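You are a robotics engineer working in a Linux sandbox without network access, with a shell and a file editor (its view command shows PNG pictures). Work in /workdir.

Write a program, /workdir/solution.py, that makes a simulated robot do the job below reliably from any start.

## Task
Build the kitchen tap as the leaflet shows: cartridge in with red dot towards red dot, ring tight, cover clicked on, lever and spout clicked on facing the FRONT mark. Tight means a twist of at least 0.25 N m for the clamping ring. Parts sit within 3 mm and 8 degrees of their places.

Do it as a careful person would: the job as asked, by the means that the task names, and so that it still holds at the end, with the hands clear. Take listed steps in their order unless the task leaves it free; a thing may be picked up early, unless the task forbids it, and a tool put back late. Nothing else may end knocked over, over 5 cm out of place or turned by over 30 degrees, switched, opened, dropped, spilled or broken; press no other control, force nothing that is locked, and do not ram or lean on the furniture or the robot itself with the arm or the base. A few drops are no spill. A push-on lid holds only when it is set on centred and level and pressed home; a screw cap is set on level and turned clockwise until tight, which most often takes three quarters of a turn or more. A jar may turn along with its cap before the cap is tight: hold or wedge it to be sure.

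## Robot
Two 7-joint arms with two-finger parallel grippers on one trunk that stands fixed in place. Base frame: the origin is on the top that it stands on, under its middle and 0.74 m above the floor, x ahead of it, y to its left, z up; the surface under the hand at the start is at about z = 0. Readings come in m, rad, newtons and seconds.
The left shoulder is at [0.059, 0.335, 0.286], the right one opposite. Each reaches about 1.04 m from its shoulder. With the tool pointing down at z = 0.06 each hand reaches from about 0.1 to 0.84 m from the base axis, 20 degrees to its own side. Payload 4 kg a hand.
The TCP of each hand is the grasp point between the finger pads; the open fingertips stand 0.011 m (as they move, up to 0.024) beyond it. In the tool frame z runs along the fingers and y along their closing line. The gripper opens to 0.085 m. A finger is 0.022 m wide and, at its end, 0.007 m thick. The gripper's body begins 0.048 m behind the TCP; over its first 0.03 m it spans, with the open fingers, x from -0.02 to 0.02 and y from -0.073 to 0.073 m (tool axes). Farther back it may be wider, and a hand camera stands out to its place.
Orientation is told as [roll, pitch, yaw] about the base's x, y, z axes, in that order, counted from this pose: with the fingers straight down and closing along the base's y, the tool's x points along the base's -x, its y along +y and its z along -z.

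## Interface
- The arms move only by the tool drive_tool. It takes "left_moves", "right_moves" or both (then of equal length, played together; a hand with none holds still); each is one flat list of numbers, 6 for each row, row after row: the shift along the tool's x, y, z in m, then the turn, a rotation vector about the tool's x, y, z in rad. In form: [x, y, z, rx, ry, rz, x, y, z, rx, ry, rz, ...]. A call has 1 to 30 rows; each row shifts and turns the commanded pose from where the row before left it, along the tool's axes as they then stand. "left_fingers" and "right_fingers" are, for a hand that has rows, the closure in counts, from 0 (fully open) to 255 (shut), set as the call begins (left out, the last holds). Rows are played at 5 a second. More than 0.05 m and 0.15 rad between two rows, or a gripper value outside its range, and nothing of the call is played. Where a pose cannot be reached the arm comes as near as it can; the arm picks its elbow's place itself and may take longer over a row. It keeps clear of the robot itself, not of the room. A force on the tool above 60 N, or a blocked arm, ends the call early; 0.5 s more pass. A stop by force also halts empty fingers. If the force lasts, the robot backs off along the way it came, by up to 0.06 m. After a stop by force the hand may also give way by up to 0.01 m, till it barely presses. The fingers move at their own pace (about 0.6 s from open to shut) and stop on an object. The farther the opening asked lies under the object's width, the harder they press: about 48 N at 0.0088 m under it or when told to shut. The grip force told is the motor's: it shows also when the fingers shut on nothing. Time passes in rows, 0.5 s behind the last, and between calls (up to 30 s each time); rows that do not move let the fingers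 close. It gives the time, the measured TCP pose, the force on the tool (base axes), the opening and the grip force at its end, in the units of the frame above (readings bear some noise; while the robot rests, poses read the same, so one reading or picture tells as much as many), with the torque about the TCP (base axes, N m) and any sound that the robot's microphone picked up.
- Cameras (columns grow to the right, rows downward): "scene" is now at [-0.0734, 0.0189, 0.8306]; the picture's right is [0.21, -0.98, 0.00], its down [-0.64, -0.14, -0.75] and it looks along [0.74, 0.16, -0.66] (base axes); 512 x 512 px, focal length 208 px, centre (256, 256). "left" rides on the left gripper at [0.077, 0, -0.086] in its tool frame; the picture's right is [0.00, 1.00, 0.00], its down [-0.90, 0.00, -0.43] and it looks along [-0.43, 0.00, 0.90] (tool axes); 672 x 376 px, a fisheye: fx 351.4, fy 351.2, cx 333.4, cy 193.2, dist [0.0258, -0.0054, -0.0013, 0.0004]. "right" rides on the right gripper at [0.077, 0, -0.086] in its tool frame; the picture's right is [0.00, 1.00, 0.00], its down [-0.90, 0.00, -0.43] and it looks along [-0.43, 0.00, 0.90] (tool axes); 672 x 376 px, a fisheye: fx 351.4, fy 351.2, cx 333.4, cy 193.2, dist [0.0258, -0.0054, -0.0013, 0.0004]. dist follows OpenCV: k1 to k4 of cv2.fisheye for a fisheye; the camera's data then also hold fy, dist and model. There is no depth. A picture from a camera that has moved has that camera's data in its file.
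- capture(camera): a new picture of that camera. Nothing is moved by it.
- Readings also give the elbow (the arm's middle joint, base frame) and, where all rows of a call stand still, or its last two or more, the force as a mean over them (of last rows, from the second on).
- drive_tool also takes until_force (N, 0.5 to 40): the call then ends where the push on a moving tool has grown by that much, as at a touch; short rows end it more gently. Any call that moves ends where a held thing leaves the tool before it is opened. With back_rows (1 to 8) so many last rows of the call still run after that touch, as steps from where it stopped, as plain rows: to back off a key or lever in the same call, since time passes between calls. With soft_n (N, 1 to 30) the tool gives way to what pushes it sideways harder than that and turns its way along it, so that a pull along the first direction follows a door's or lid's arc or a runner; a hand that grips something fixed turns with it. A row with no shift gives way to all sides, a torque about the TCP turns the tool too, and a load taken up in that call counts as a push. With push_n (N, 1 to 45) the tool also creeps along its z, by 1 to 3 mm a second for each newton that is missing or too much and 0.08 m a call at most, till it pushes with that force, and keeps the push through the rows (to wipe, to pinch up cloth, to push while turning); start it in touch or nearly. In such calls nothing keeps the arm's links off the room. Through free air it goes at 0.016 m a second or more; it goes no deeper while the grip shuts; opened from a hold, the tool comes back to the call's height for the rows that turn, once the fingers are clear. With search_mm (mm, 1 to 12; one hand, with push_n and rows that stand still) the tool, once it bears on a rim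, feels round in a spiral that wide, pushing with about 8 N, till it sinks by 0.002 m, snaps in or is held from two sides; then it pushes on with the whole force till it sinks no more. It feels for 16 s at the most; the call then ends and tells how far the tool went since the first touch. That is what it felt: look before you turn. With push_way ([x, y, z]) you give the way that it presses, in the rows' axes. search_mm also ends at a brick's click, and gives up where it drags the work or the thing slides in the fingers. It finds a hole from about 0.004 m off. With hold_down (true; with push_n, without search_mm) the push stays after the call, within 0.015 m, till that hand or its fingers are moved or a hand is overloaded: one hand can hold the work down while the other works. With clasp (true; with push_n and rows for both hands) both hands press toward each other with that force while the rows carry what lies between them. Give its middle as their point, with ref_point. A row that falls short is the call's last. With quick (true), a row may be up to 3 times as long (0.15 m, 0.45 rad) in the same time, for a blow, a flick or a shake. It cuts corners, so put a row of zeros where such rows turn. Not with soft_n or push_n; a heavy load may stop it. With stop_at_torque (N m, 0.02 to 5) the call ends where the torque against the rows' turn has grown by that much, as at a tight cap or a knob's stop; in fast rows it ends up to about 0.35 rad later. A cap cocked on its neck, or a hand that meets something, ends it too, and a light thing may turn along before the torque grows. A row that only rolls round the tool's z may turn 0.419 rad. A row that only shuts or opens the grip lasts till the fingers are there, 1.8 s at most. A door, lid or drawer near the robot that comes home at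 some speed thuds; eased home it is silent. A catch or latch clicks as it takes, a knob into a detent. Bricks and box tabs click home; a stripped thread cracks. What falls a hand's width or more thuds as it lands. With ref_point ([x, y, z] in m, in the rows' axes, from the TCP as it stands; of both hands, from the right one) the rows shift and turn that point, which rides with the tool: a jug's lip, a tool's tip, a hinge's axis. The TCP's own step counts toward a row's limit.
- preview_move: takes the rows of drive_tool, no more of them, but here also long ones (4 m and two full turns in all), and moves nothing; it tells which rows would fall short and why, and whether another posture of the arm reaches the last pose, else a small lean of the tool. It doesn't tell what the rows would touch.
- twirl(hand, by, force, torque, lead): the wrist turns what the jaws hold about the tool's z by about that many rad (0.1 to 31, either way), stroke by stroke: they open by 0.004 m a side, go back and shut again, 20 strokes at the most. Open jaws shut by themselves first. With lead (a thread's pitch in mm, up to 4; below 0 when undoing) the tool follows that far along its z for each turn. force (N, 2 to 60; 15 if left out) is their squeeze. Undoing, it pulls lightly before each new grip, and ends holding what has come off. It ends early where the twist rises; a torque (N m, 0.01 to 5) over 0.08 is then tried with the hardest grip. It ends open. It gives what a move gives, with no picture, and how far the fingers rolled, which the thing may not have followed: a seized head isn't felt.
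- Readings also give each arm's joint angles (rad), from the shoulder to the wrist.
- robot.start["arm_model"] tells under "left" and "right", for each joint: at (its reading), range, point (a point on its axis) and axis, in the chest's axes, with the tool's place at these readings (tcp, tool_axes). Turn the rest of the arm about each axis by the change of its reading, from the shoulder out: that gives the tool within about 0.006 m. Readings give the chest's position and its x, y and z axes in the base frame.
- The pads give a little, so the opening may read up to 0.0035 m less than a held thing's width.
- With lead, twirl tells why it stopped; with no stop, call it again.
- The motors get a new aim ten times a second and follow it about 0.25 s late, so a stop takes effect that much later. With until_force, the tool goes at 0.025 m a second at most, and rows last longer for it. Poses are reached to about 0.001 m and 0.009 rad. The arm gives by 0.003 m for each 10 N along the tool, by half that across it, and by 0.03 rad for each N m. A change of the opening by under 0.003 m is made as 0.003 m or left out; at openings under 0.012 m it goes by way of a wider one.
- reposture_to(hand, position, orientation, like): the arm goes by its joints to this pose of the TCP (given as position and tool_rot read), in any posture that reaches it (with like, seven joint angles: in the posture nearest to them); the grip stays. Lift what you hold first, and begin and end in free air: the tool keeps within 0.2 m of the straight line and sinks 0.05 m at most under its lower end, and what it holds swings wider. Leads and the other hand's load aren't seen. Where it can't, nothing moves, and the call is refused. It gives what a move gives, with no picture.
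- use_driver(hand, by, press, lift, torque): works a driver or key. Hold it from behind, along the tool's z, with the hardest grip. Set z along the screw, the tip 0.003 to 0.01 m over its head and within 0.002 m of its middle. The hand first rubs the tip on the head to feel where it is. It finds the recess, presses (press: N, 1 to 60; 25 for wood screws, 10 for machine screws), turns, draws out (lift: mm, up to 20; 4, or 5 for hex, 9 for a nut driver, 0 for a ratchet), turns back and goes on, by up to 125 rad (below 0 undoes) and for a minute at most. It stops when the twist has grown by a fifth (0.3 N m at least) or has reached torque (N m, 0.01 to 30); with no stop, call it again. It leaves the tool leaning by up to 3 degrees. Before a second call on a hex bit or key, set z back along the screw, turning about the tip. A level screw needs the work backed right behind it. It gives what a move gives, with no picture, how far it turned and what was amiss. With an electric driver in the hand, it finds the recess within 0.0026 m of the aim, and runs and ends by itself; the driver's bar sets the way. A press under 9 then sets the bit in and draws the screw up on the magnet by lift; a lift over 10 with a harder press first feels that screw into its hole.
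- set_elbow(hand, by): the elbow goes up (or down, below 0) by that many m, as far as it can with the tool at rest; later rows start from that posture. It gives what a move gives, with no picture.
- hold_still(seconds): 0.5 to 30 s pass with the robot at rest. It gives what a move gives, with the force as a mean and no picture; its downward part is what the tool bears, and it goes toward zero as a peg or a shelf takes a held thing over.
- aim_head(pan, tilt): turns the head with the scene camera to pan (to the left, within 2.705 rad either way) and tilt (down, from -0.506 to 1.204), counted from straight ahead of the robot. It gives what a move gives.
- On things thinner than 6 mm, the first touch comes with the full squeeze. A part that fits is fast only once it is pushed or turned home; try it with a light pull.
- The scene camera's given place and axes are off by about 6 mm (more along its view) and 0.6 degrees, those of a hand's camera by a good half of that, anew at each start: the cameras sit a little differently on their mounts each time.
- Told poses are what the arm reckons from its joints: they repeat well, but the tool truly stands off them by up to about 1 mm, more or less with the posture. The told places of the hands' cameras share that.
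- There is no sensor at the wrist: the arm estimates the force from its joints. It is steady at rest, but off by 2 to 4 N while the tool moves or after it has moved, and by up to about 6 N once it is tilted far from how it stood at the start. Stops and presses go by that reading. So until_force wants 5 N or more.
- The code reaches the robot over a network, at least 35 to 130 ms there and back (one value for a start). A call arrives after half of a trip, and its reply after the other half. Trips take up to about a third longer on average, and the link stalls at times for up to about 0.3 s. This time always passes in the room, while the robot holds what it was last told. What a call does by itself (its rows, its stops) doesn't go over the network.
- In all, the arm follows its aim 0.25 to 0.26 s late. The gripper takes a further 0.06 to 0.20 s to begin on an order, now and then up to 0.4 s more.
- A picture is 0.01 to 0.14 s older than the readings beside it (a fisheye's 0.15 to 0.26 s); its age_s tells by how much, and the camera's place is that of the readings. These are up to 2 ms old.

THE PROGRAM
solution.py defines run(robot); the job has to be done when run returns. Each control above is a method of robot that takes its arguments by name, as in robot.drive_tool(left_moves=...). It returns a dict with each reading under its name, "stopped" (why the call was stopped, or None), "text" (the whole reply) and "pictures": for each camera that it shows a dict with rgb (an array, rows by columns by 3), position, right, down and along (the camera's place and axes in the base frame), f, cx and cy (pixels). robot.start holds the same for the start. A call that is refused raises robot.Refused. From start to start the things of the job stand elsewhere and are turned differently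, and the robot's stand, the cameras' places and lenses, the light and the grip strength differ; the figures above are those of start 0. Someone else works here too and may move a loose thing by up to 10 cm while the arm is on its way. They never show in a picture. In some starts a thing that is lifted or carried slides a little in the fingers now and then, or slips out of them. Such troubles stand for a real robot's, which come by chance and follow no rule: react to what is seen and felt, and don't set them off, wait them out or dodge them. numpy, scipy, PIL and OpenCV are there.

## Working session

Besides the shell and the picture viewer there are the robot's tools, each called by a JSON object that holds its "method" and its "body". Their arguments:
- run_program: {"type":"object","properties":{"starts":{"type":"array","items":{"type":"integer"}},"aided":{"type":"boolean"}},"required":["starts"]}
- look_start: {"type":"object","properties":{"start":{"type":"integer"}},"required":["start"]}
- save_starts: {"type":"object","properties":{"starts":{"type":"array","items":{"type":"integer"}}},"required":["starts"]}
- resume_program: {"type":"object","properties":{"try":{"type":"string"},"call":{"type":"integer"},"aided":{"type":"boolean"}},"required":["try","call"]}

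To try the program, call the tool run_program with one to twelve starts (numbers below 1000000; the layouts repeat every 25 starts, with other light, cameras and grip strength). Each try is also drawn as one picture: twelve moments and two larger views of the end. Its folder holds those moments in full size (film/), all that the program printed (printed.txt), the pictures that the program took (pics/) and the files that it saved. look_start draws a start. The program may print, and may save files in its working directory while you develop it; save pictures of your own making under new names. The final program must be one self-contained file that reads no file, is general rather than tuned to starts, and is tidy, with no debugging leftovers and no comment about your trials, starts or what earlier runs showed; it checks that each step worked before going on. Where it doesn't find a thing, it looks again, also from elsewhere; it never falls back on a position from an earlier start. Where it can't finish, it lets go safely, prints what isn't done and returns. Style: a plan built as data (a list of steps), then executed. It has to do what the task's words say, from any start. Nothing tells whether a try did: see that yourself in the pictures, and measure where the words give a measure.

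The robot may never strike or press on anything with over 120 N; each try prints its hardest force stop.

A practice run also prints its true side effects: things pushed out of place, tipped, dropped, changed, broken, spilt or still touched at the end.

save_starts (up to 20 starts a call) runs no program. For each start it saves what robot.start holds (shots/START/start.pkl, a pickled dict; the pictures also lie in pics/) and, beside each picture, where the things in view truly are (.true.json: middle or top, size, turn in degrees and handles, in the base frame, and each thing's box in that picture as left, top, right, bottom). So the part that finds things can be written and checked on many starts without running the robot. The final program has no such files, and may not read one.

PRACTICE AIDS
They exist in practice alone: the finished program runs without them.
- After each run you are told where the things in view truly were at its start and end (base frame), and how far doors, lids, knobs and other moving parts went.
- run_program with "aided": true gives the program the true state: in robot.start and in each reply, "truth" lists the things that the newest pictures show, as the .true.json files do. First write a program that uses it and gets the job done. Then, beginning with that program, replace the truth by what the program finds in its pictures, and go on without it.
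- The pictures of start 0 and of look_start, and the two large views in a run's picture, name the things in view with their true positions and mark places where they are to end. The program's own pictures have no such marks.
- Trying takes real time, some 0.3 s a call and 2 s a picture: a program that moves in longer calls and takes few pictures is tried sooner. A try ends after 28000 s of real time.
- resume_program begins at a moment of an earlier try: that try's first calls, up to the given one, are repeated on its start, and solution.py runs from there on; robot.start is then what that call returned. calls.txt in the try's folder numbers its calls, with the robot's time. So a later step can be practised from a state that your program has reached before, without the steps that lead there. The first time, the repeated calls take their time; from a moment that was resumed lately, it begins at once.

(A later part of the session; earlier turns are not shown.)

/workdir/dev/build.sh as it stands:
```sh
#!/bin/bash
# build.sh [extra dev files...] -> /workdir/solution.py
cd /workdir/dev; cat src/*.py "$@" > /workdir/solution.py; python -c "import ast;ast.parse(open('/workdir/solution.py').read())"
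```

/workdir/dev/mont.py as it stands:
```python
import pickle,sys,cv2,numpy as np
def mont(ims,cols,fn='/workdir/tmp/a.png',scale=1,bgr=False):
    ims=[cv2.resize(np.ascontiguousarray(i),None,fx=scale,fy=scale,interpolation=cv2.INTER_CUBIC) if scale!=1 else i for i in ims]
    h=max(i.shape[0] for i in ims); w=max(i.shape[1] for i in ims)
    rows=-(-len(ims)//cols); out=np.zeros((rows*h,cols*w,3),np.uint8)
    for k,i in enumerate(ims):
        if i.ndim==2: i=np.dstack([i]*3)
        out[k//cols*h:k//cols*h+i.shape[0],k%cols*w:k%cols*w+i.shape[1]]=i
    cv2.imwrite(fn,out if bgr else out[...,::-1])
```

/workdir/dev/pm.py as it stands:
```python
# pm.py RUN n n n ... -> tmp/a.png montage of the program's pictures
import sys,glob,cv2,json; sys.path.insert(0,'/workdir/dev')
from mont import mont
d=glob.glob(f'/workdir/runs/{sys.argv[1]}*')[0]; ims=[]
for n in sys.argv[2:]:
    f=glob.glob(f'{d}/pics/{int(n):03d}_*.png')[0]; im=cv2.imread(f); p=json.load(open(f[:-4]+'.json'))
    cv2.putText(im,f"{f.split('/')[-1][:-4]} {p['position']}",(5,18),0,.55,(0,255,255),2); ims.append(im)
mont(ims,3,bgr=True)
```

View /workdir/tmp/a.png

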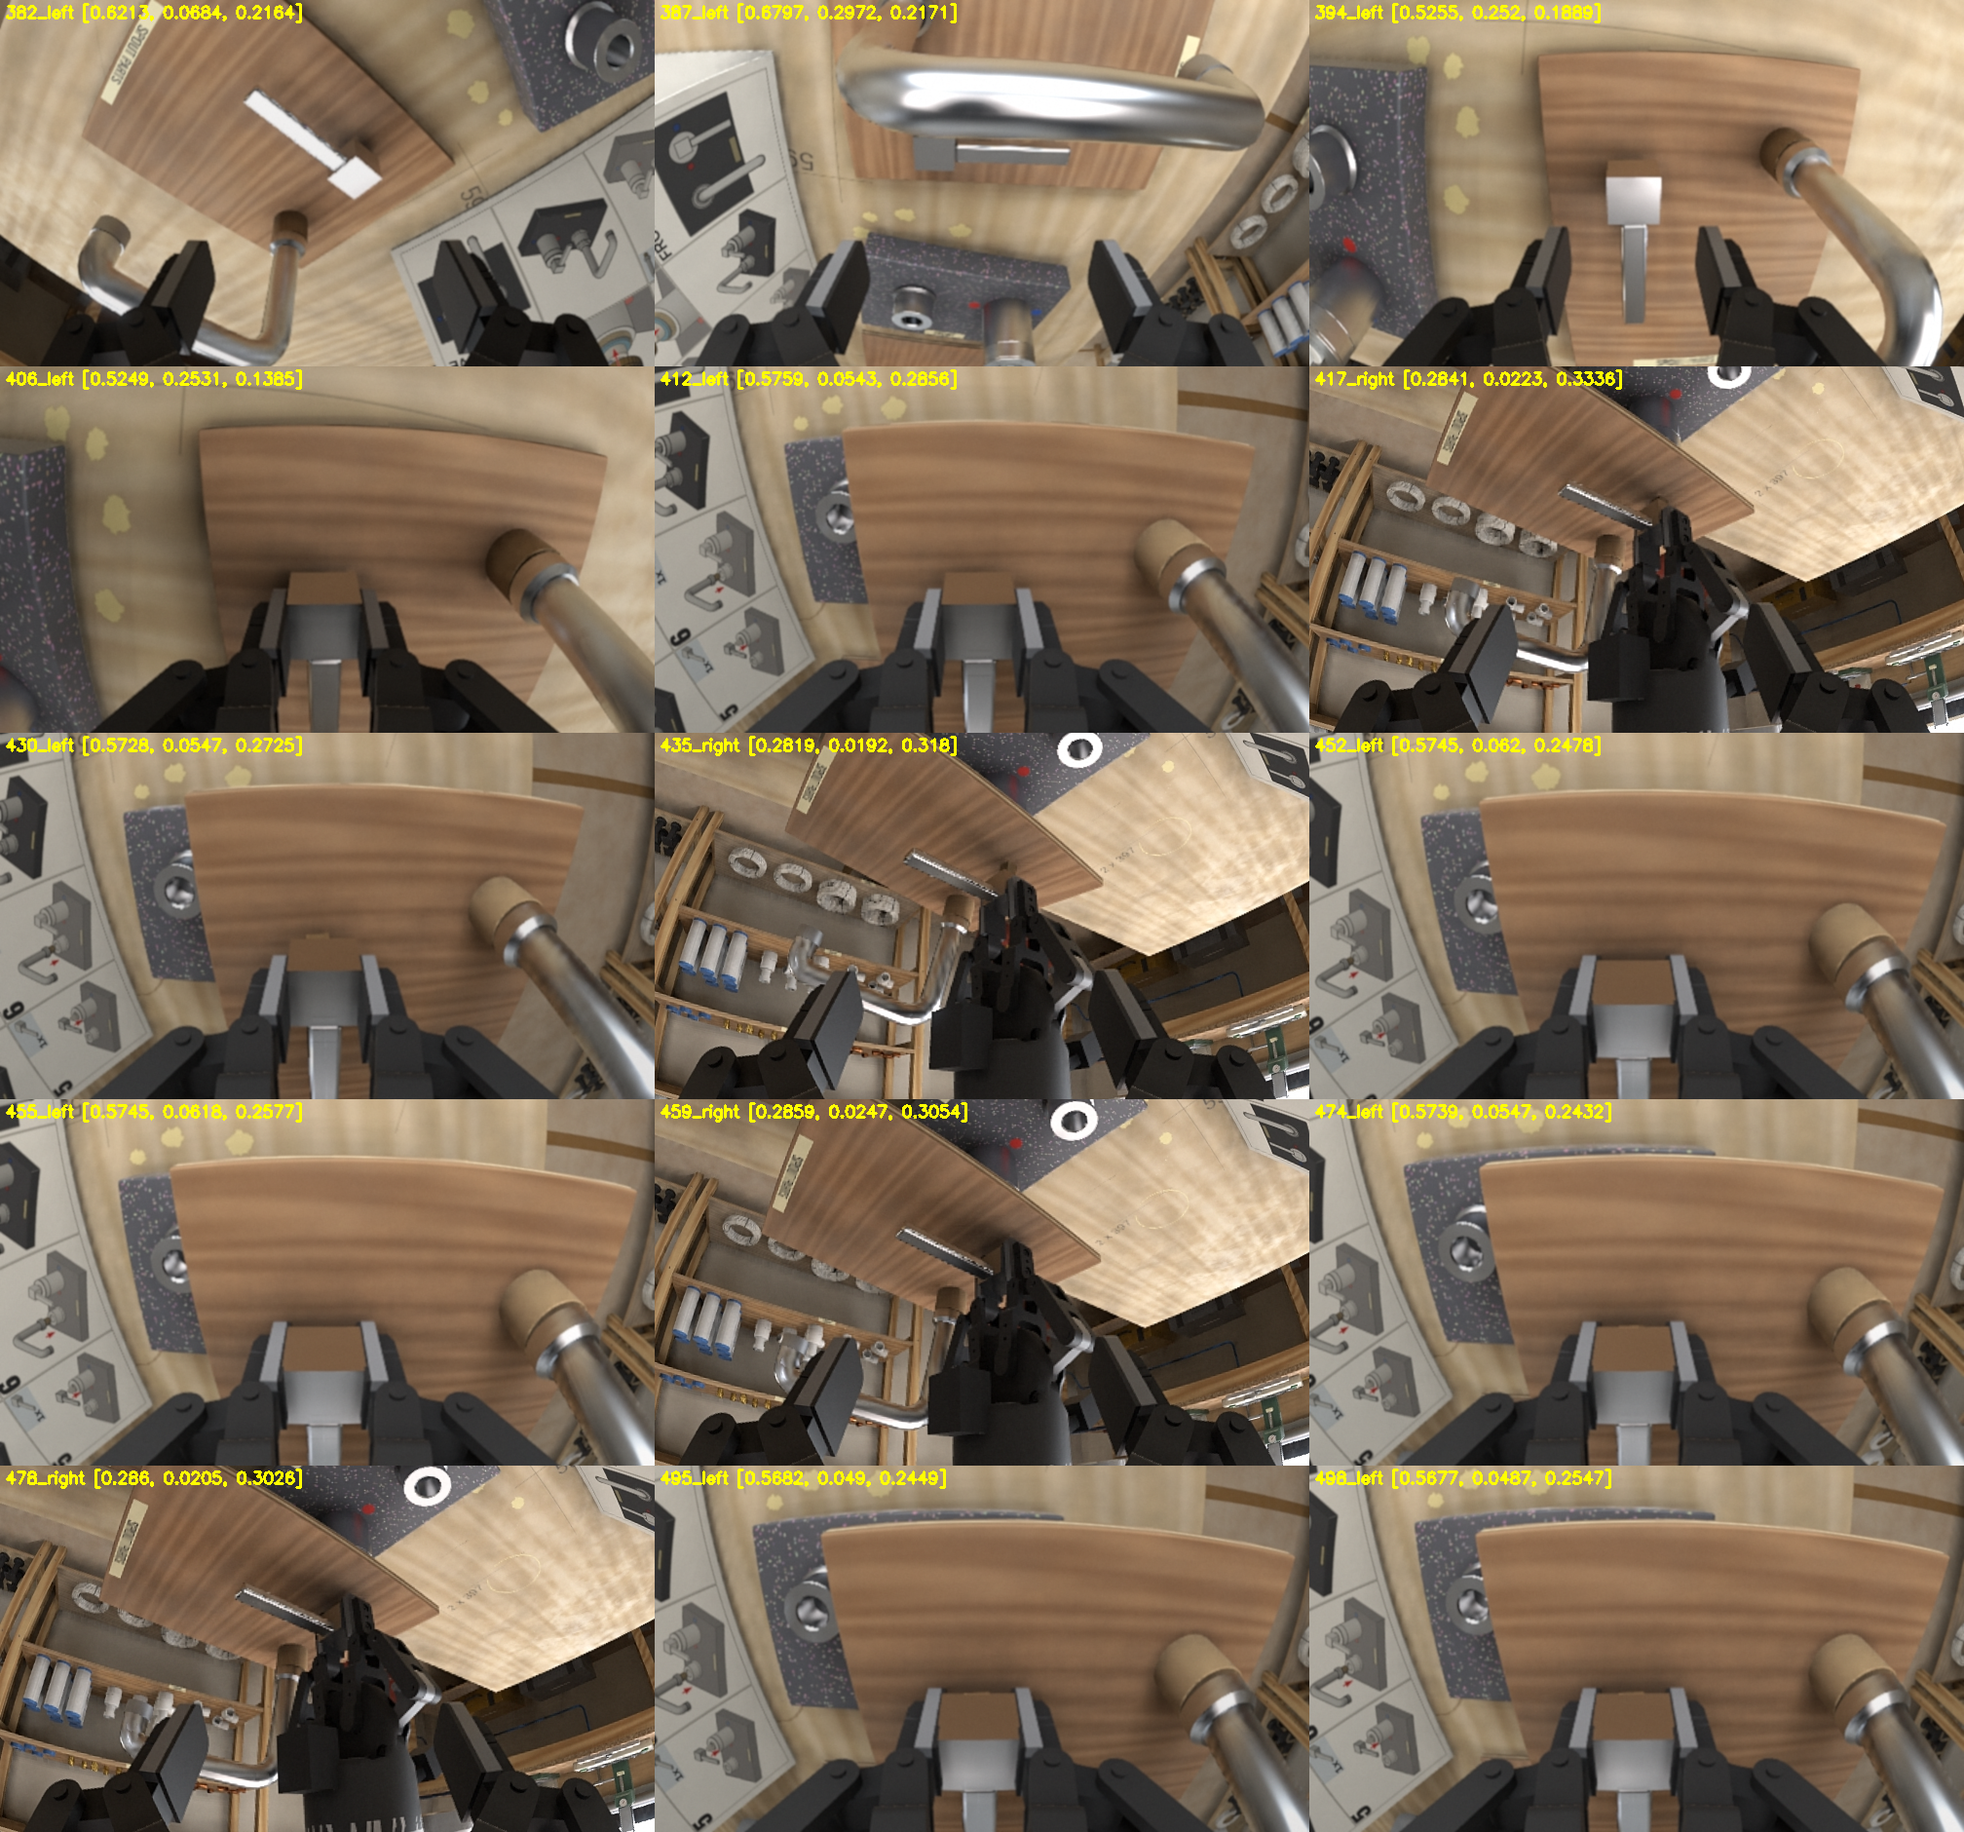

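```bash
cd /workdir && python dev/pm.py 047_start430 556 571 579 597 602 609 621 631 634 641 644 667; cat dev/mkresume.py dev/_resume.py | head -80
```

```text
# mkresume.py run call first_step [extra.py]: builds solution.py that carries on from a logged state
exec(open('/workdir/dev/lib.py').read())
import base64,os
r,call,k=sys.argv[1],int(sys.argv[2]),int(sys.argv[3])
V=[d for d in pickle.load(open(run_dir(r)+'/views.pkl','rb')) if d['call']<=call]
A=pickle.load(open(run_dir(r)+'/views.pkl','rb'))
cams={d['side']:(d['mount'].tolist(),d['balance'].tolist()) for d in A}
nxt=[d for d in A if d['call']>call][:1] or V[-1:]
places={**{k:v.tolist() for k,v in V[-1]['places'].items()}}
am=pickle.load(open('/workdir/shots/0/start.pkl','rb'))['arm_model']
st=dict(cams=cams,places=places,side=V[-1]['side'],am=json.loads(json.dumps(am,default=lambda a:np.asarray(a).tolist())),k=k)
open('/workdir/dev/_resume.py','w').write(f'''
_S={st!r}
def _stock(self):
    T={{t.name:t for t in PARTS+[slab,leaflet]+BOARDS}}
    self.bench.places={{T[k]:np.array(v) for k,v in _S['places'].items()}}
    for p in PARTS[:_S['k']]: self.bench.fitted.append(p); self.bench.places[p]=self.bench.seat(p)
    for h in self.hands:
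        h.camera.mount=np.array(_S['cams'][h.side][0]); h.camera.balance=np.float32(_S['cams'][h.side][1]); h.camera.calibrated=True
        if h.side==_S['side']: self.hand=h
Fitter.take_stock=_stock
del PLAN[:_S['k']]
del PLAN[{int(os.environ.get("STEPS",5))}:]
_run2=run
class _R:
    def __init__(s,robot):
        s.robot=robot; r=robot.hold_still(seconds=.5)
        s.start=dict(r,arm_model=_S['am'],pictures={{c:robot.capture(camera=c)['pictures'][c] for c in('left','right')}})
    def __getattr__(s,n): return getattr(s.robot,n)
def run(robot): _run2(_R(robot))
''')
os.system('/workdir/dev/build.sh log.py _resume.py '+' '.join(sys.argv[4:]))

_S={'cams': {'left': ([[0.9999527844793792, -0.002517050505353846, -0.009385801440994733, 0.002365000958866911], [0.002549703496676417, 0.9999907337450323, 0.0034686360649071003, 0.00013985697620263947], [0.00937698373760544, -0.003492403302202669, 0.9999499363943974, 0.0009258762498814303], [0.0, 0.0, 0.0, 1.0]], [0.9799734354019165, 0.9967094659805298, 1.0237585306167603]), 'right': ([[0.9999961903427848, -0.00035601074203815957, 0.002737253416952494, 0.00015245552682277775], [0.00036640608822102543, 0.9999927198153288, -0.003798165730961936, -0.0004467592871498314], [-0.002735881301441865, 0.0037991542075694286, 0.9999890406303519, 0.0046058565463623245], [0.0, 0.0, 0.0, 1.0]], [0.9629291892051697, 0.9975546002388, 1.0417732000350952])}, 'places': {'leaflet': [[0.04068276011380696, -0.9991364032421536, 0.008447528979233202, 0.23832077569017676], [0.9991721016851874, 0.040679988122383104, -0.0004997803198781165, -0.05448284001260588], [0.00015570333267548824, 0.00846086772709017, 0.999964194095857, -0.0011322289780337142], [0.0, 0.0, 0.0, 1.0]], 'slab': [[0.9942202646397026, -0.10734096972655666, 0.0019953941769507437, 0.5387478826338981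], [0.10733772716110594, 0.9942212195638743, 0.001667002342623085, 0.008772919646090106], [-0.002162800880112298, -0.001443186434493327, 0.9999966197469217, -0.0010284849411304074], [0.0, 0.0, 0.0, 1.0]], 'valve parts board': [[0.16991600162991222, -0.985458345327819, 0.000634045630067554, 0.5202602650186081], [0.9854418435789254, 0.16991683235882235, 0.005713405719254098, -0.2190377779283552], [-0.005738058371314671, -0.00034598396089822005, 0.9999834773541142, -0.0009874396466886884], [0.0, 0.0, 0.0, 1.0]], 'spout parts board': [[0.005360777495579736, -0.9999850685773441, 0.001060512615184951, 0.509646471293746], [0.9999719555875176, 0.005366247526210687, 0.005224119635221622, 0.2894686775373334], [-0.00522973260488109, 0.0010324775307570496, 0.9999857918425792, 0.00047041589624805035], [0.0, 0.0, 0.0, 1.0]], 'clamping ring': [[0.999984121447022, 0.000754798677175716, 0.005584544098226331, 0.5845143587384709], [-0.0007434296673722373, 0.9999976477567833, -0.002037594962201355, -0.1738733480979103], [-0.005586068936002424, 0.0020334108923804367, 0.9999823303808848, 0.007876283239542498], [0.0, 0.0, 0.0, 1.0]], 'cover': [[0.9999764965473553, 0.00022811631329385732, 0.006852321929450548, 0.4758855690768925], [-0.00022428587999643728, 0.9999998181816566, -0.0005597611078026189, -0.21174578702947425], [-0.006852448374212965, 0.0005582110724299621, 0.9999763658965533, 0.008866566226117681], [0.0, 0.0, 0.0, 1.0]], 'lever': [[0.8978769776107489, -0.4402389148991176, -0.0025750504915672935, 0.4780693090734701], [0.41994627149657143, 0.8582160470546375, -0.2951446181688559, 0.19687314907023246], [0.13214409609481048, 0.26392217486668185, 0.9554491213460431, 0.01043384599313724], [0.0, 0.0, 0.0, 1.0]], 'spout': [[0.004937823941801783, -0.9984312660266735, 0.055772976566554236, 0.43912468914226366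], [0.9999820906294045, 0.004741494182115546, -0.0036519383026314793, 0.3347777115905454], [0.003381762139038112, 0.05579001033603243, 0.9984367974146087, 0.00989046457367295], [0.0, 0.0, 0.0, 1.0]], 'cartridge': [[0.9942202646397026, -0.10734096972655666, 0.0019953941769507437, 0.5884082682861868], [0.10733772716110594, 0.9942212195638743, 0.001667002342623085, 0.03432892397624675], [-0.002162800880112298, -0.001443186434493327, 0.9999966197469217, 0.05283000315074766], [0.0, 0.0, 0.0, 1.0]]}, 'side': 'right', 'am': {'left': {'at': [-0.14451, 0.2913, -0.71541, 1.58319, 0.19443, 1.33989, 2.54696], 'range': [[-3.05433, 3.05433], [-2.19911, 2.19911], [-3.05433, 3.05433], [0.03491, 2.53073], [-3.05433, 3.05433], [-2.04204, 2.04204], [-3.05433, 3.05433]], 'point': [[0.06, 0.33, -0.1283], [0.0592, 0.3353, 0.0], [0.1181, 0.3503, 0.2015], [0.1746, 0.3537, 0.4043], [0.3394, 0.2346, 0.3578], [0.4247, 0.1767, 0.3336], [0.4246, 0.1765, 0.1661]], 'axis': [[0.0, 0.0, -1.0], [-0.1439, 0.9896, 0.0], [0.2842, 0.0413, 0.9579], [0.5131, 0.8374, -0.1884], [0.8063, -0.5455, -0.2287], [0.5603, 0.8283, -0.0003], [-0.0001, -0.0002, -1.0]], 'slides': [False, False, False, False, False, False, False], 'tcp': [0.4246, 0.1765, 0.0241], 'tool_axes': [[-1.0, 0.0001, 0.0001], [0.0001, 1.0, -0.0003], [-0.0001, -0.0002, -1.0]]}, 'right': {'at': [-0.43302, 0.56653, -1.06867, 1.53188, 0.50527, 1.34251, 2.45585], 'range': [[-3.05433, 3.05433], [-2.19911, 2.19911], [-3.05433, 3.05433], [0.03491, 2.53073], [-3.05433, 3.05433], [-2.04204, 2.04204], [-3.05433, 3.05433]], 'point': [[0.06, -0.33, -0.1283], [0.0577, -0.3349, 0.0], [0.1576, -0.388, 0.1775], [0.2571, -0.4307, 0.358], [0.4114, -0.2975, 0.3141], [0.4913, -0.2321, 0.2902], [0.4914, -0.232, 0.1227]], 'axis': [[0.0, 0.0, 1.0], [0.4196, 0.9077, 0.0], [-0.4872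, 0.2252, -0.8437], [-0.4694, 0.7472, 0.4705], [-0.7548, -0.6161, 0.2254], [-0.6326, 0.7745, -0.0011], [-0.0015, 0.0002, 1.0]], 'slides': [False, False, False, False, False, False, False], 'tcp': [0.4916, -0.232, -0.0193], 'tool_axes': [[-1.0, 0.0009, -0.0015], [0.0009, 1.0, -0.0002], [0.0015, -0.0002, -1.0]]}}, 'k': 1}
def _stock(self):
    T={t.name:t for t in PARTS+[slab,leaflet]+BOARDS}
    self.bench.places={T[k]:np.array(v) for k,v in _S['places'].items()}
    for p in PARTS[:_S['k']]: self.bench.fitted.append(p); self.bench.places[p]=self.bench.seat(p)
    for h in self.hands:
        h.camera.mount=np.array(_S['cams'][h.side][0]); h.camera.balance=np.float32(_S['cams'][h.side][1]); h.camera.calibrated=True
        if h.side==_S['side']: self.hand=h
Fitter.take_stock=_stock
del PLAN[:_S['k']]
del PLAN[5:]
_run2=run
class _R:
    def __init__(s,robot):
        s.robot=robot; r=robot.hold_still(seconds=.5)
        s.start=dict(r,arm_model=_S['am'],pictures={c:robot.capture(camera=c)['pictures'][c] for c in('left','right')})
    def __getattr__(s,n): return getattr(s.robot,n)
def run(robot): _run2(_R(robot))
```

View /workdir/tmp/a.png

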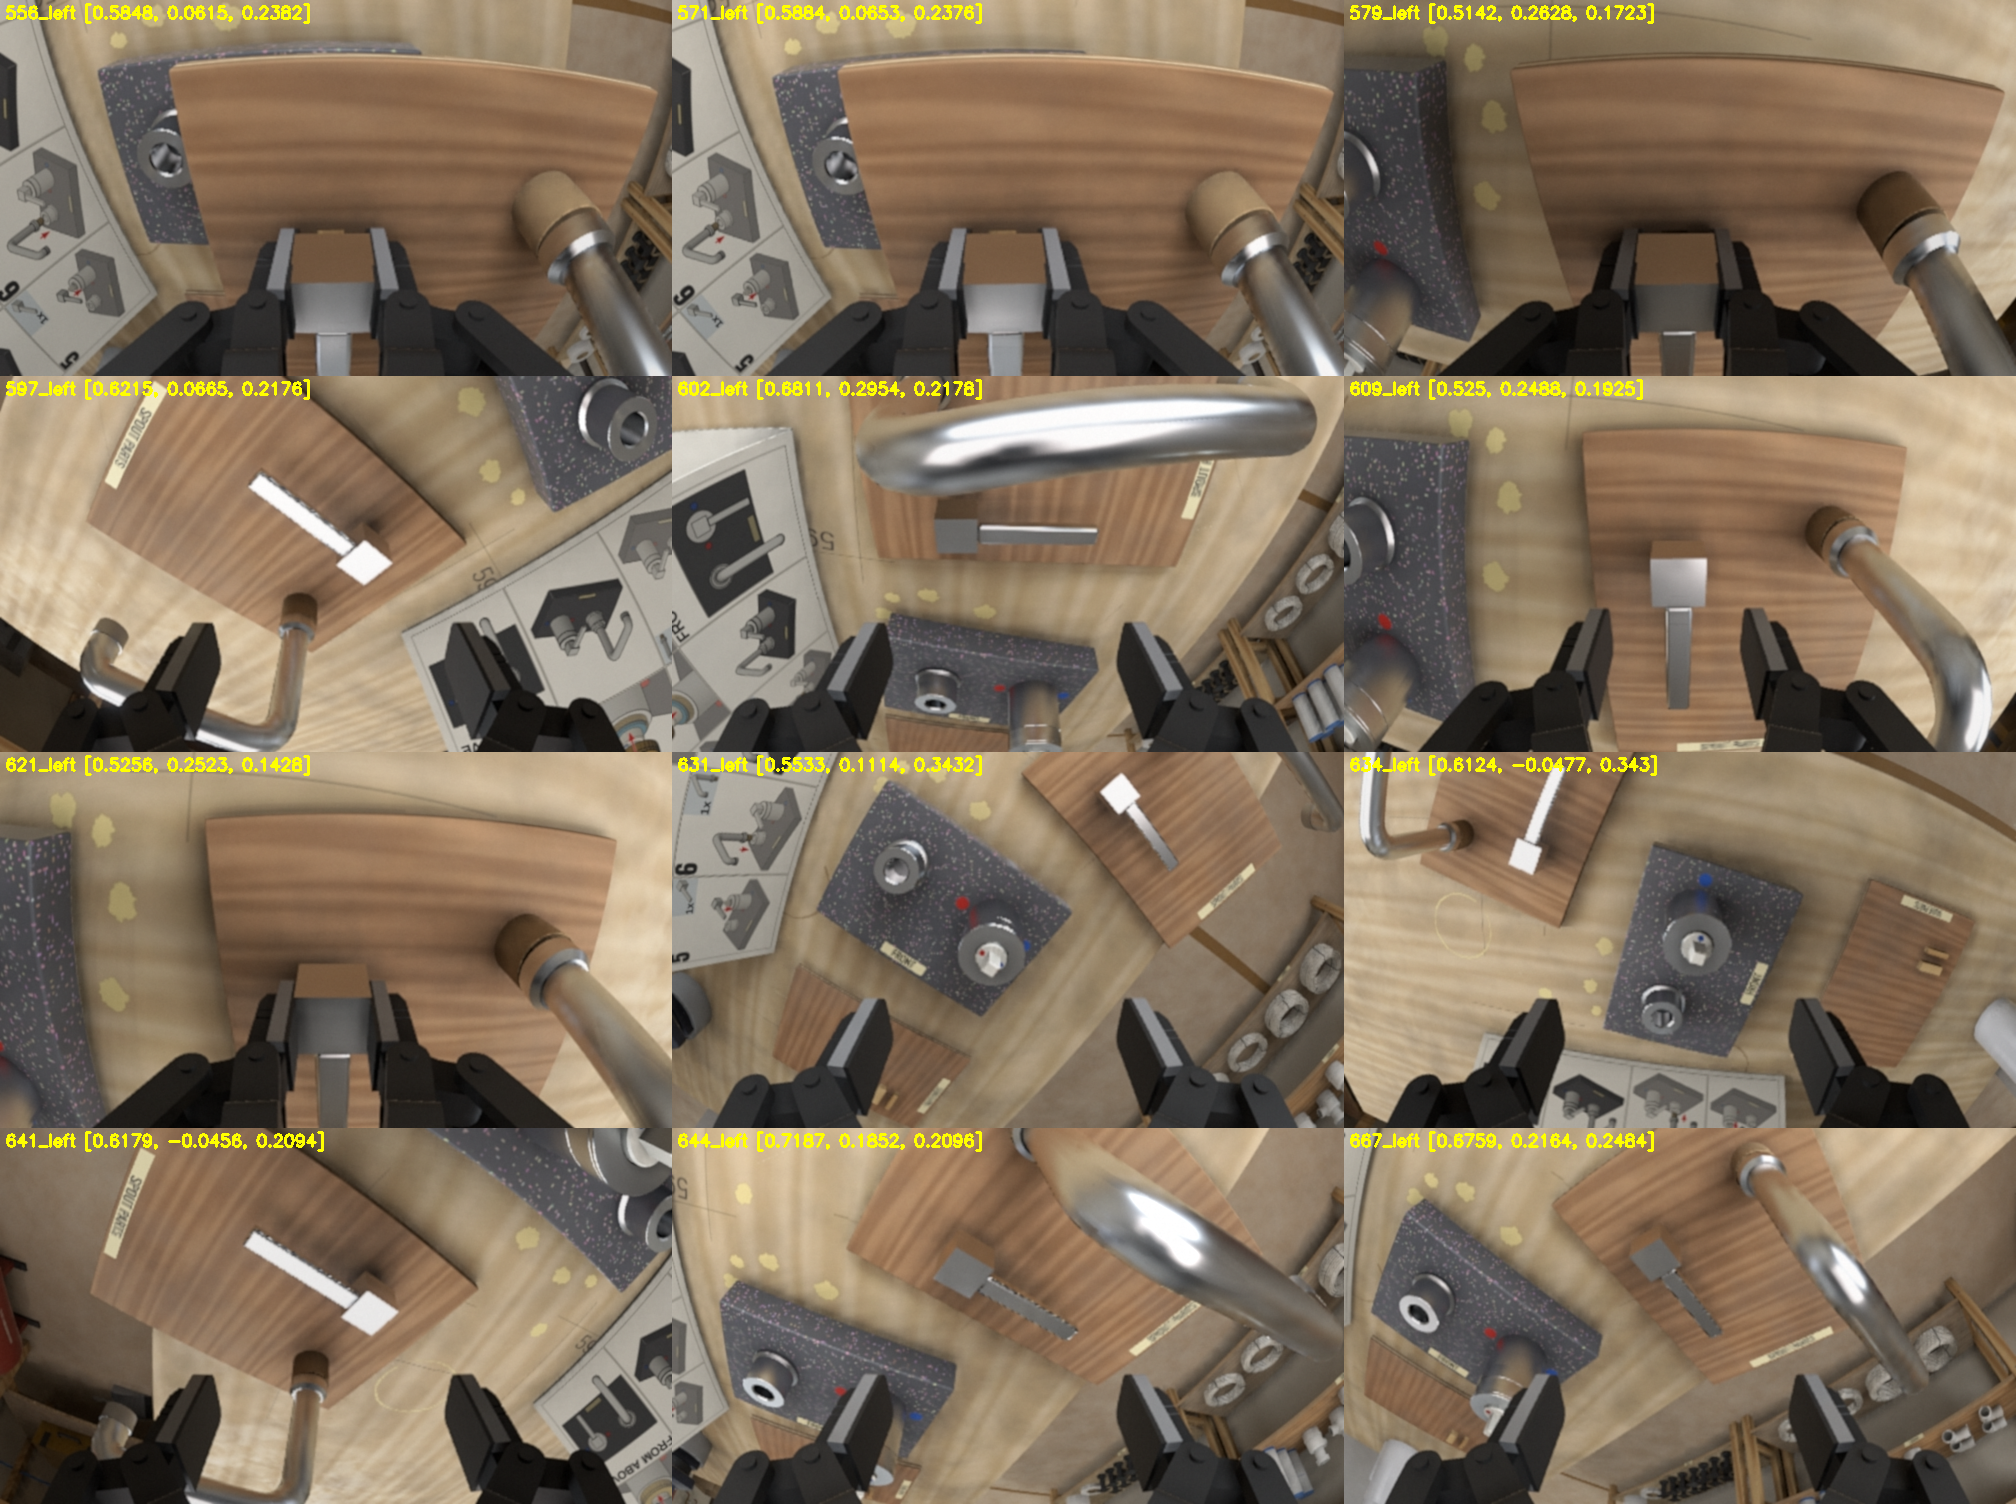

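```bash
cd /workdir && md5sum solution.py && ls && ls dev && wc -l dev/src/*.py
```

```text
6319b93754494aeb51d94d495ff7f443  solution.py
dev
pics
runs
shots
solution.py
start0
tmp
_resume.py
ba.py
base.py
build.sh
cam.py
carry.py
collect1.py
collect2.py
dims.py
drops.py
dry.py
dryall.sh
e1.py
e10.py
e2.py
e3.py
e4.py
e5.py
e6.py
e7.py
e8.py
e9.py
ed.py
exp1.py
flip.py
groups.py
kin.py
lib.py
log.py
meas.py
mkcases.py
mkresume.py
model16.py
mont.py
pm.py
rankseed.py
reg.sh
regress.py
replay.py
rim.py
seq.py
solution_045.py
solution_047.py
src
src_028
src_029
src_030
src_037
src_041
src_044
src_045
src_047
src_pre_tidy
stats.py
tune.py
why.py
wristshot.py
   355 dev/src/10_geometry.py
    88 dev/src/20_things.py
   142 dev/src/25_parts.py
   387 dev/src/30_vision.py
   424 dev/src/40_motion.py
   148 dev/src/50_bench.py
   219 dev/src/60_lookout.py
   462 dev/src/70_fitter.py
    75 dev/src/80_plan.py
  2300 total
```

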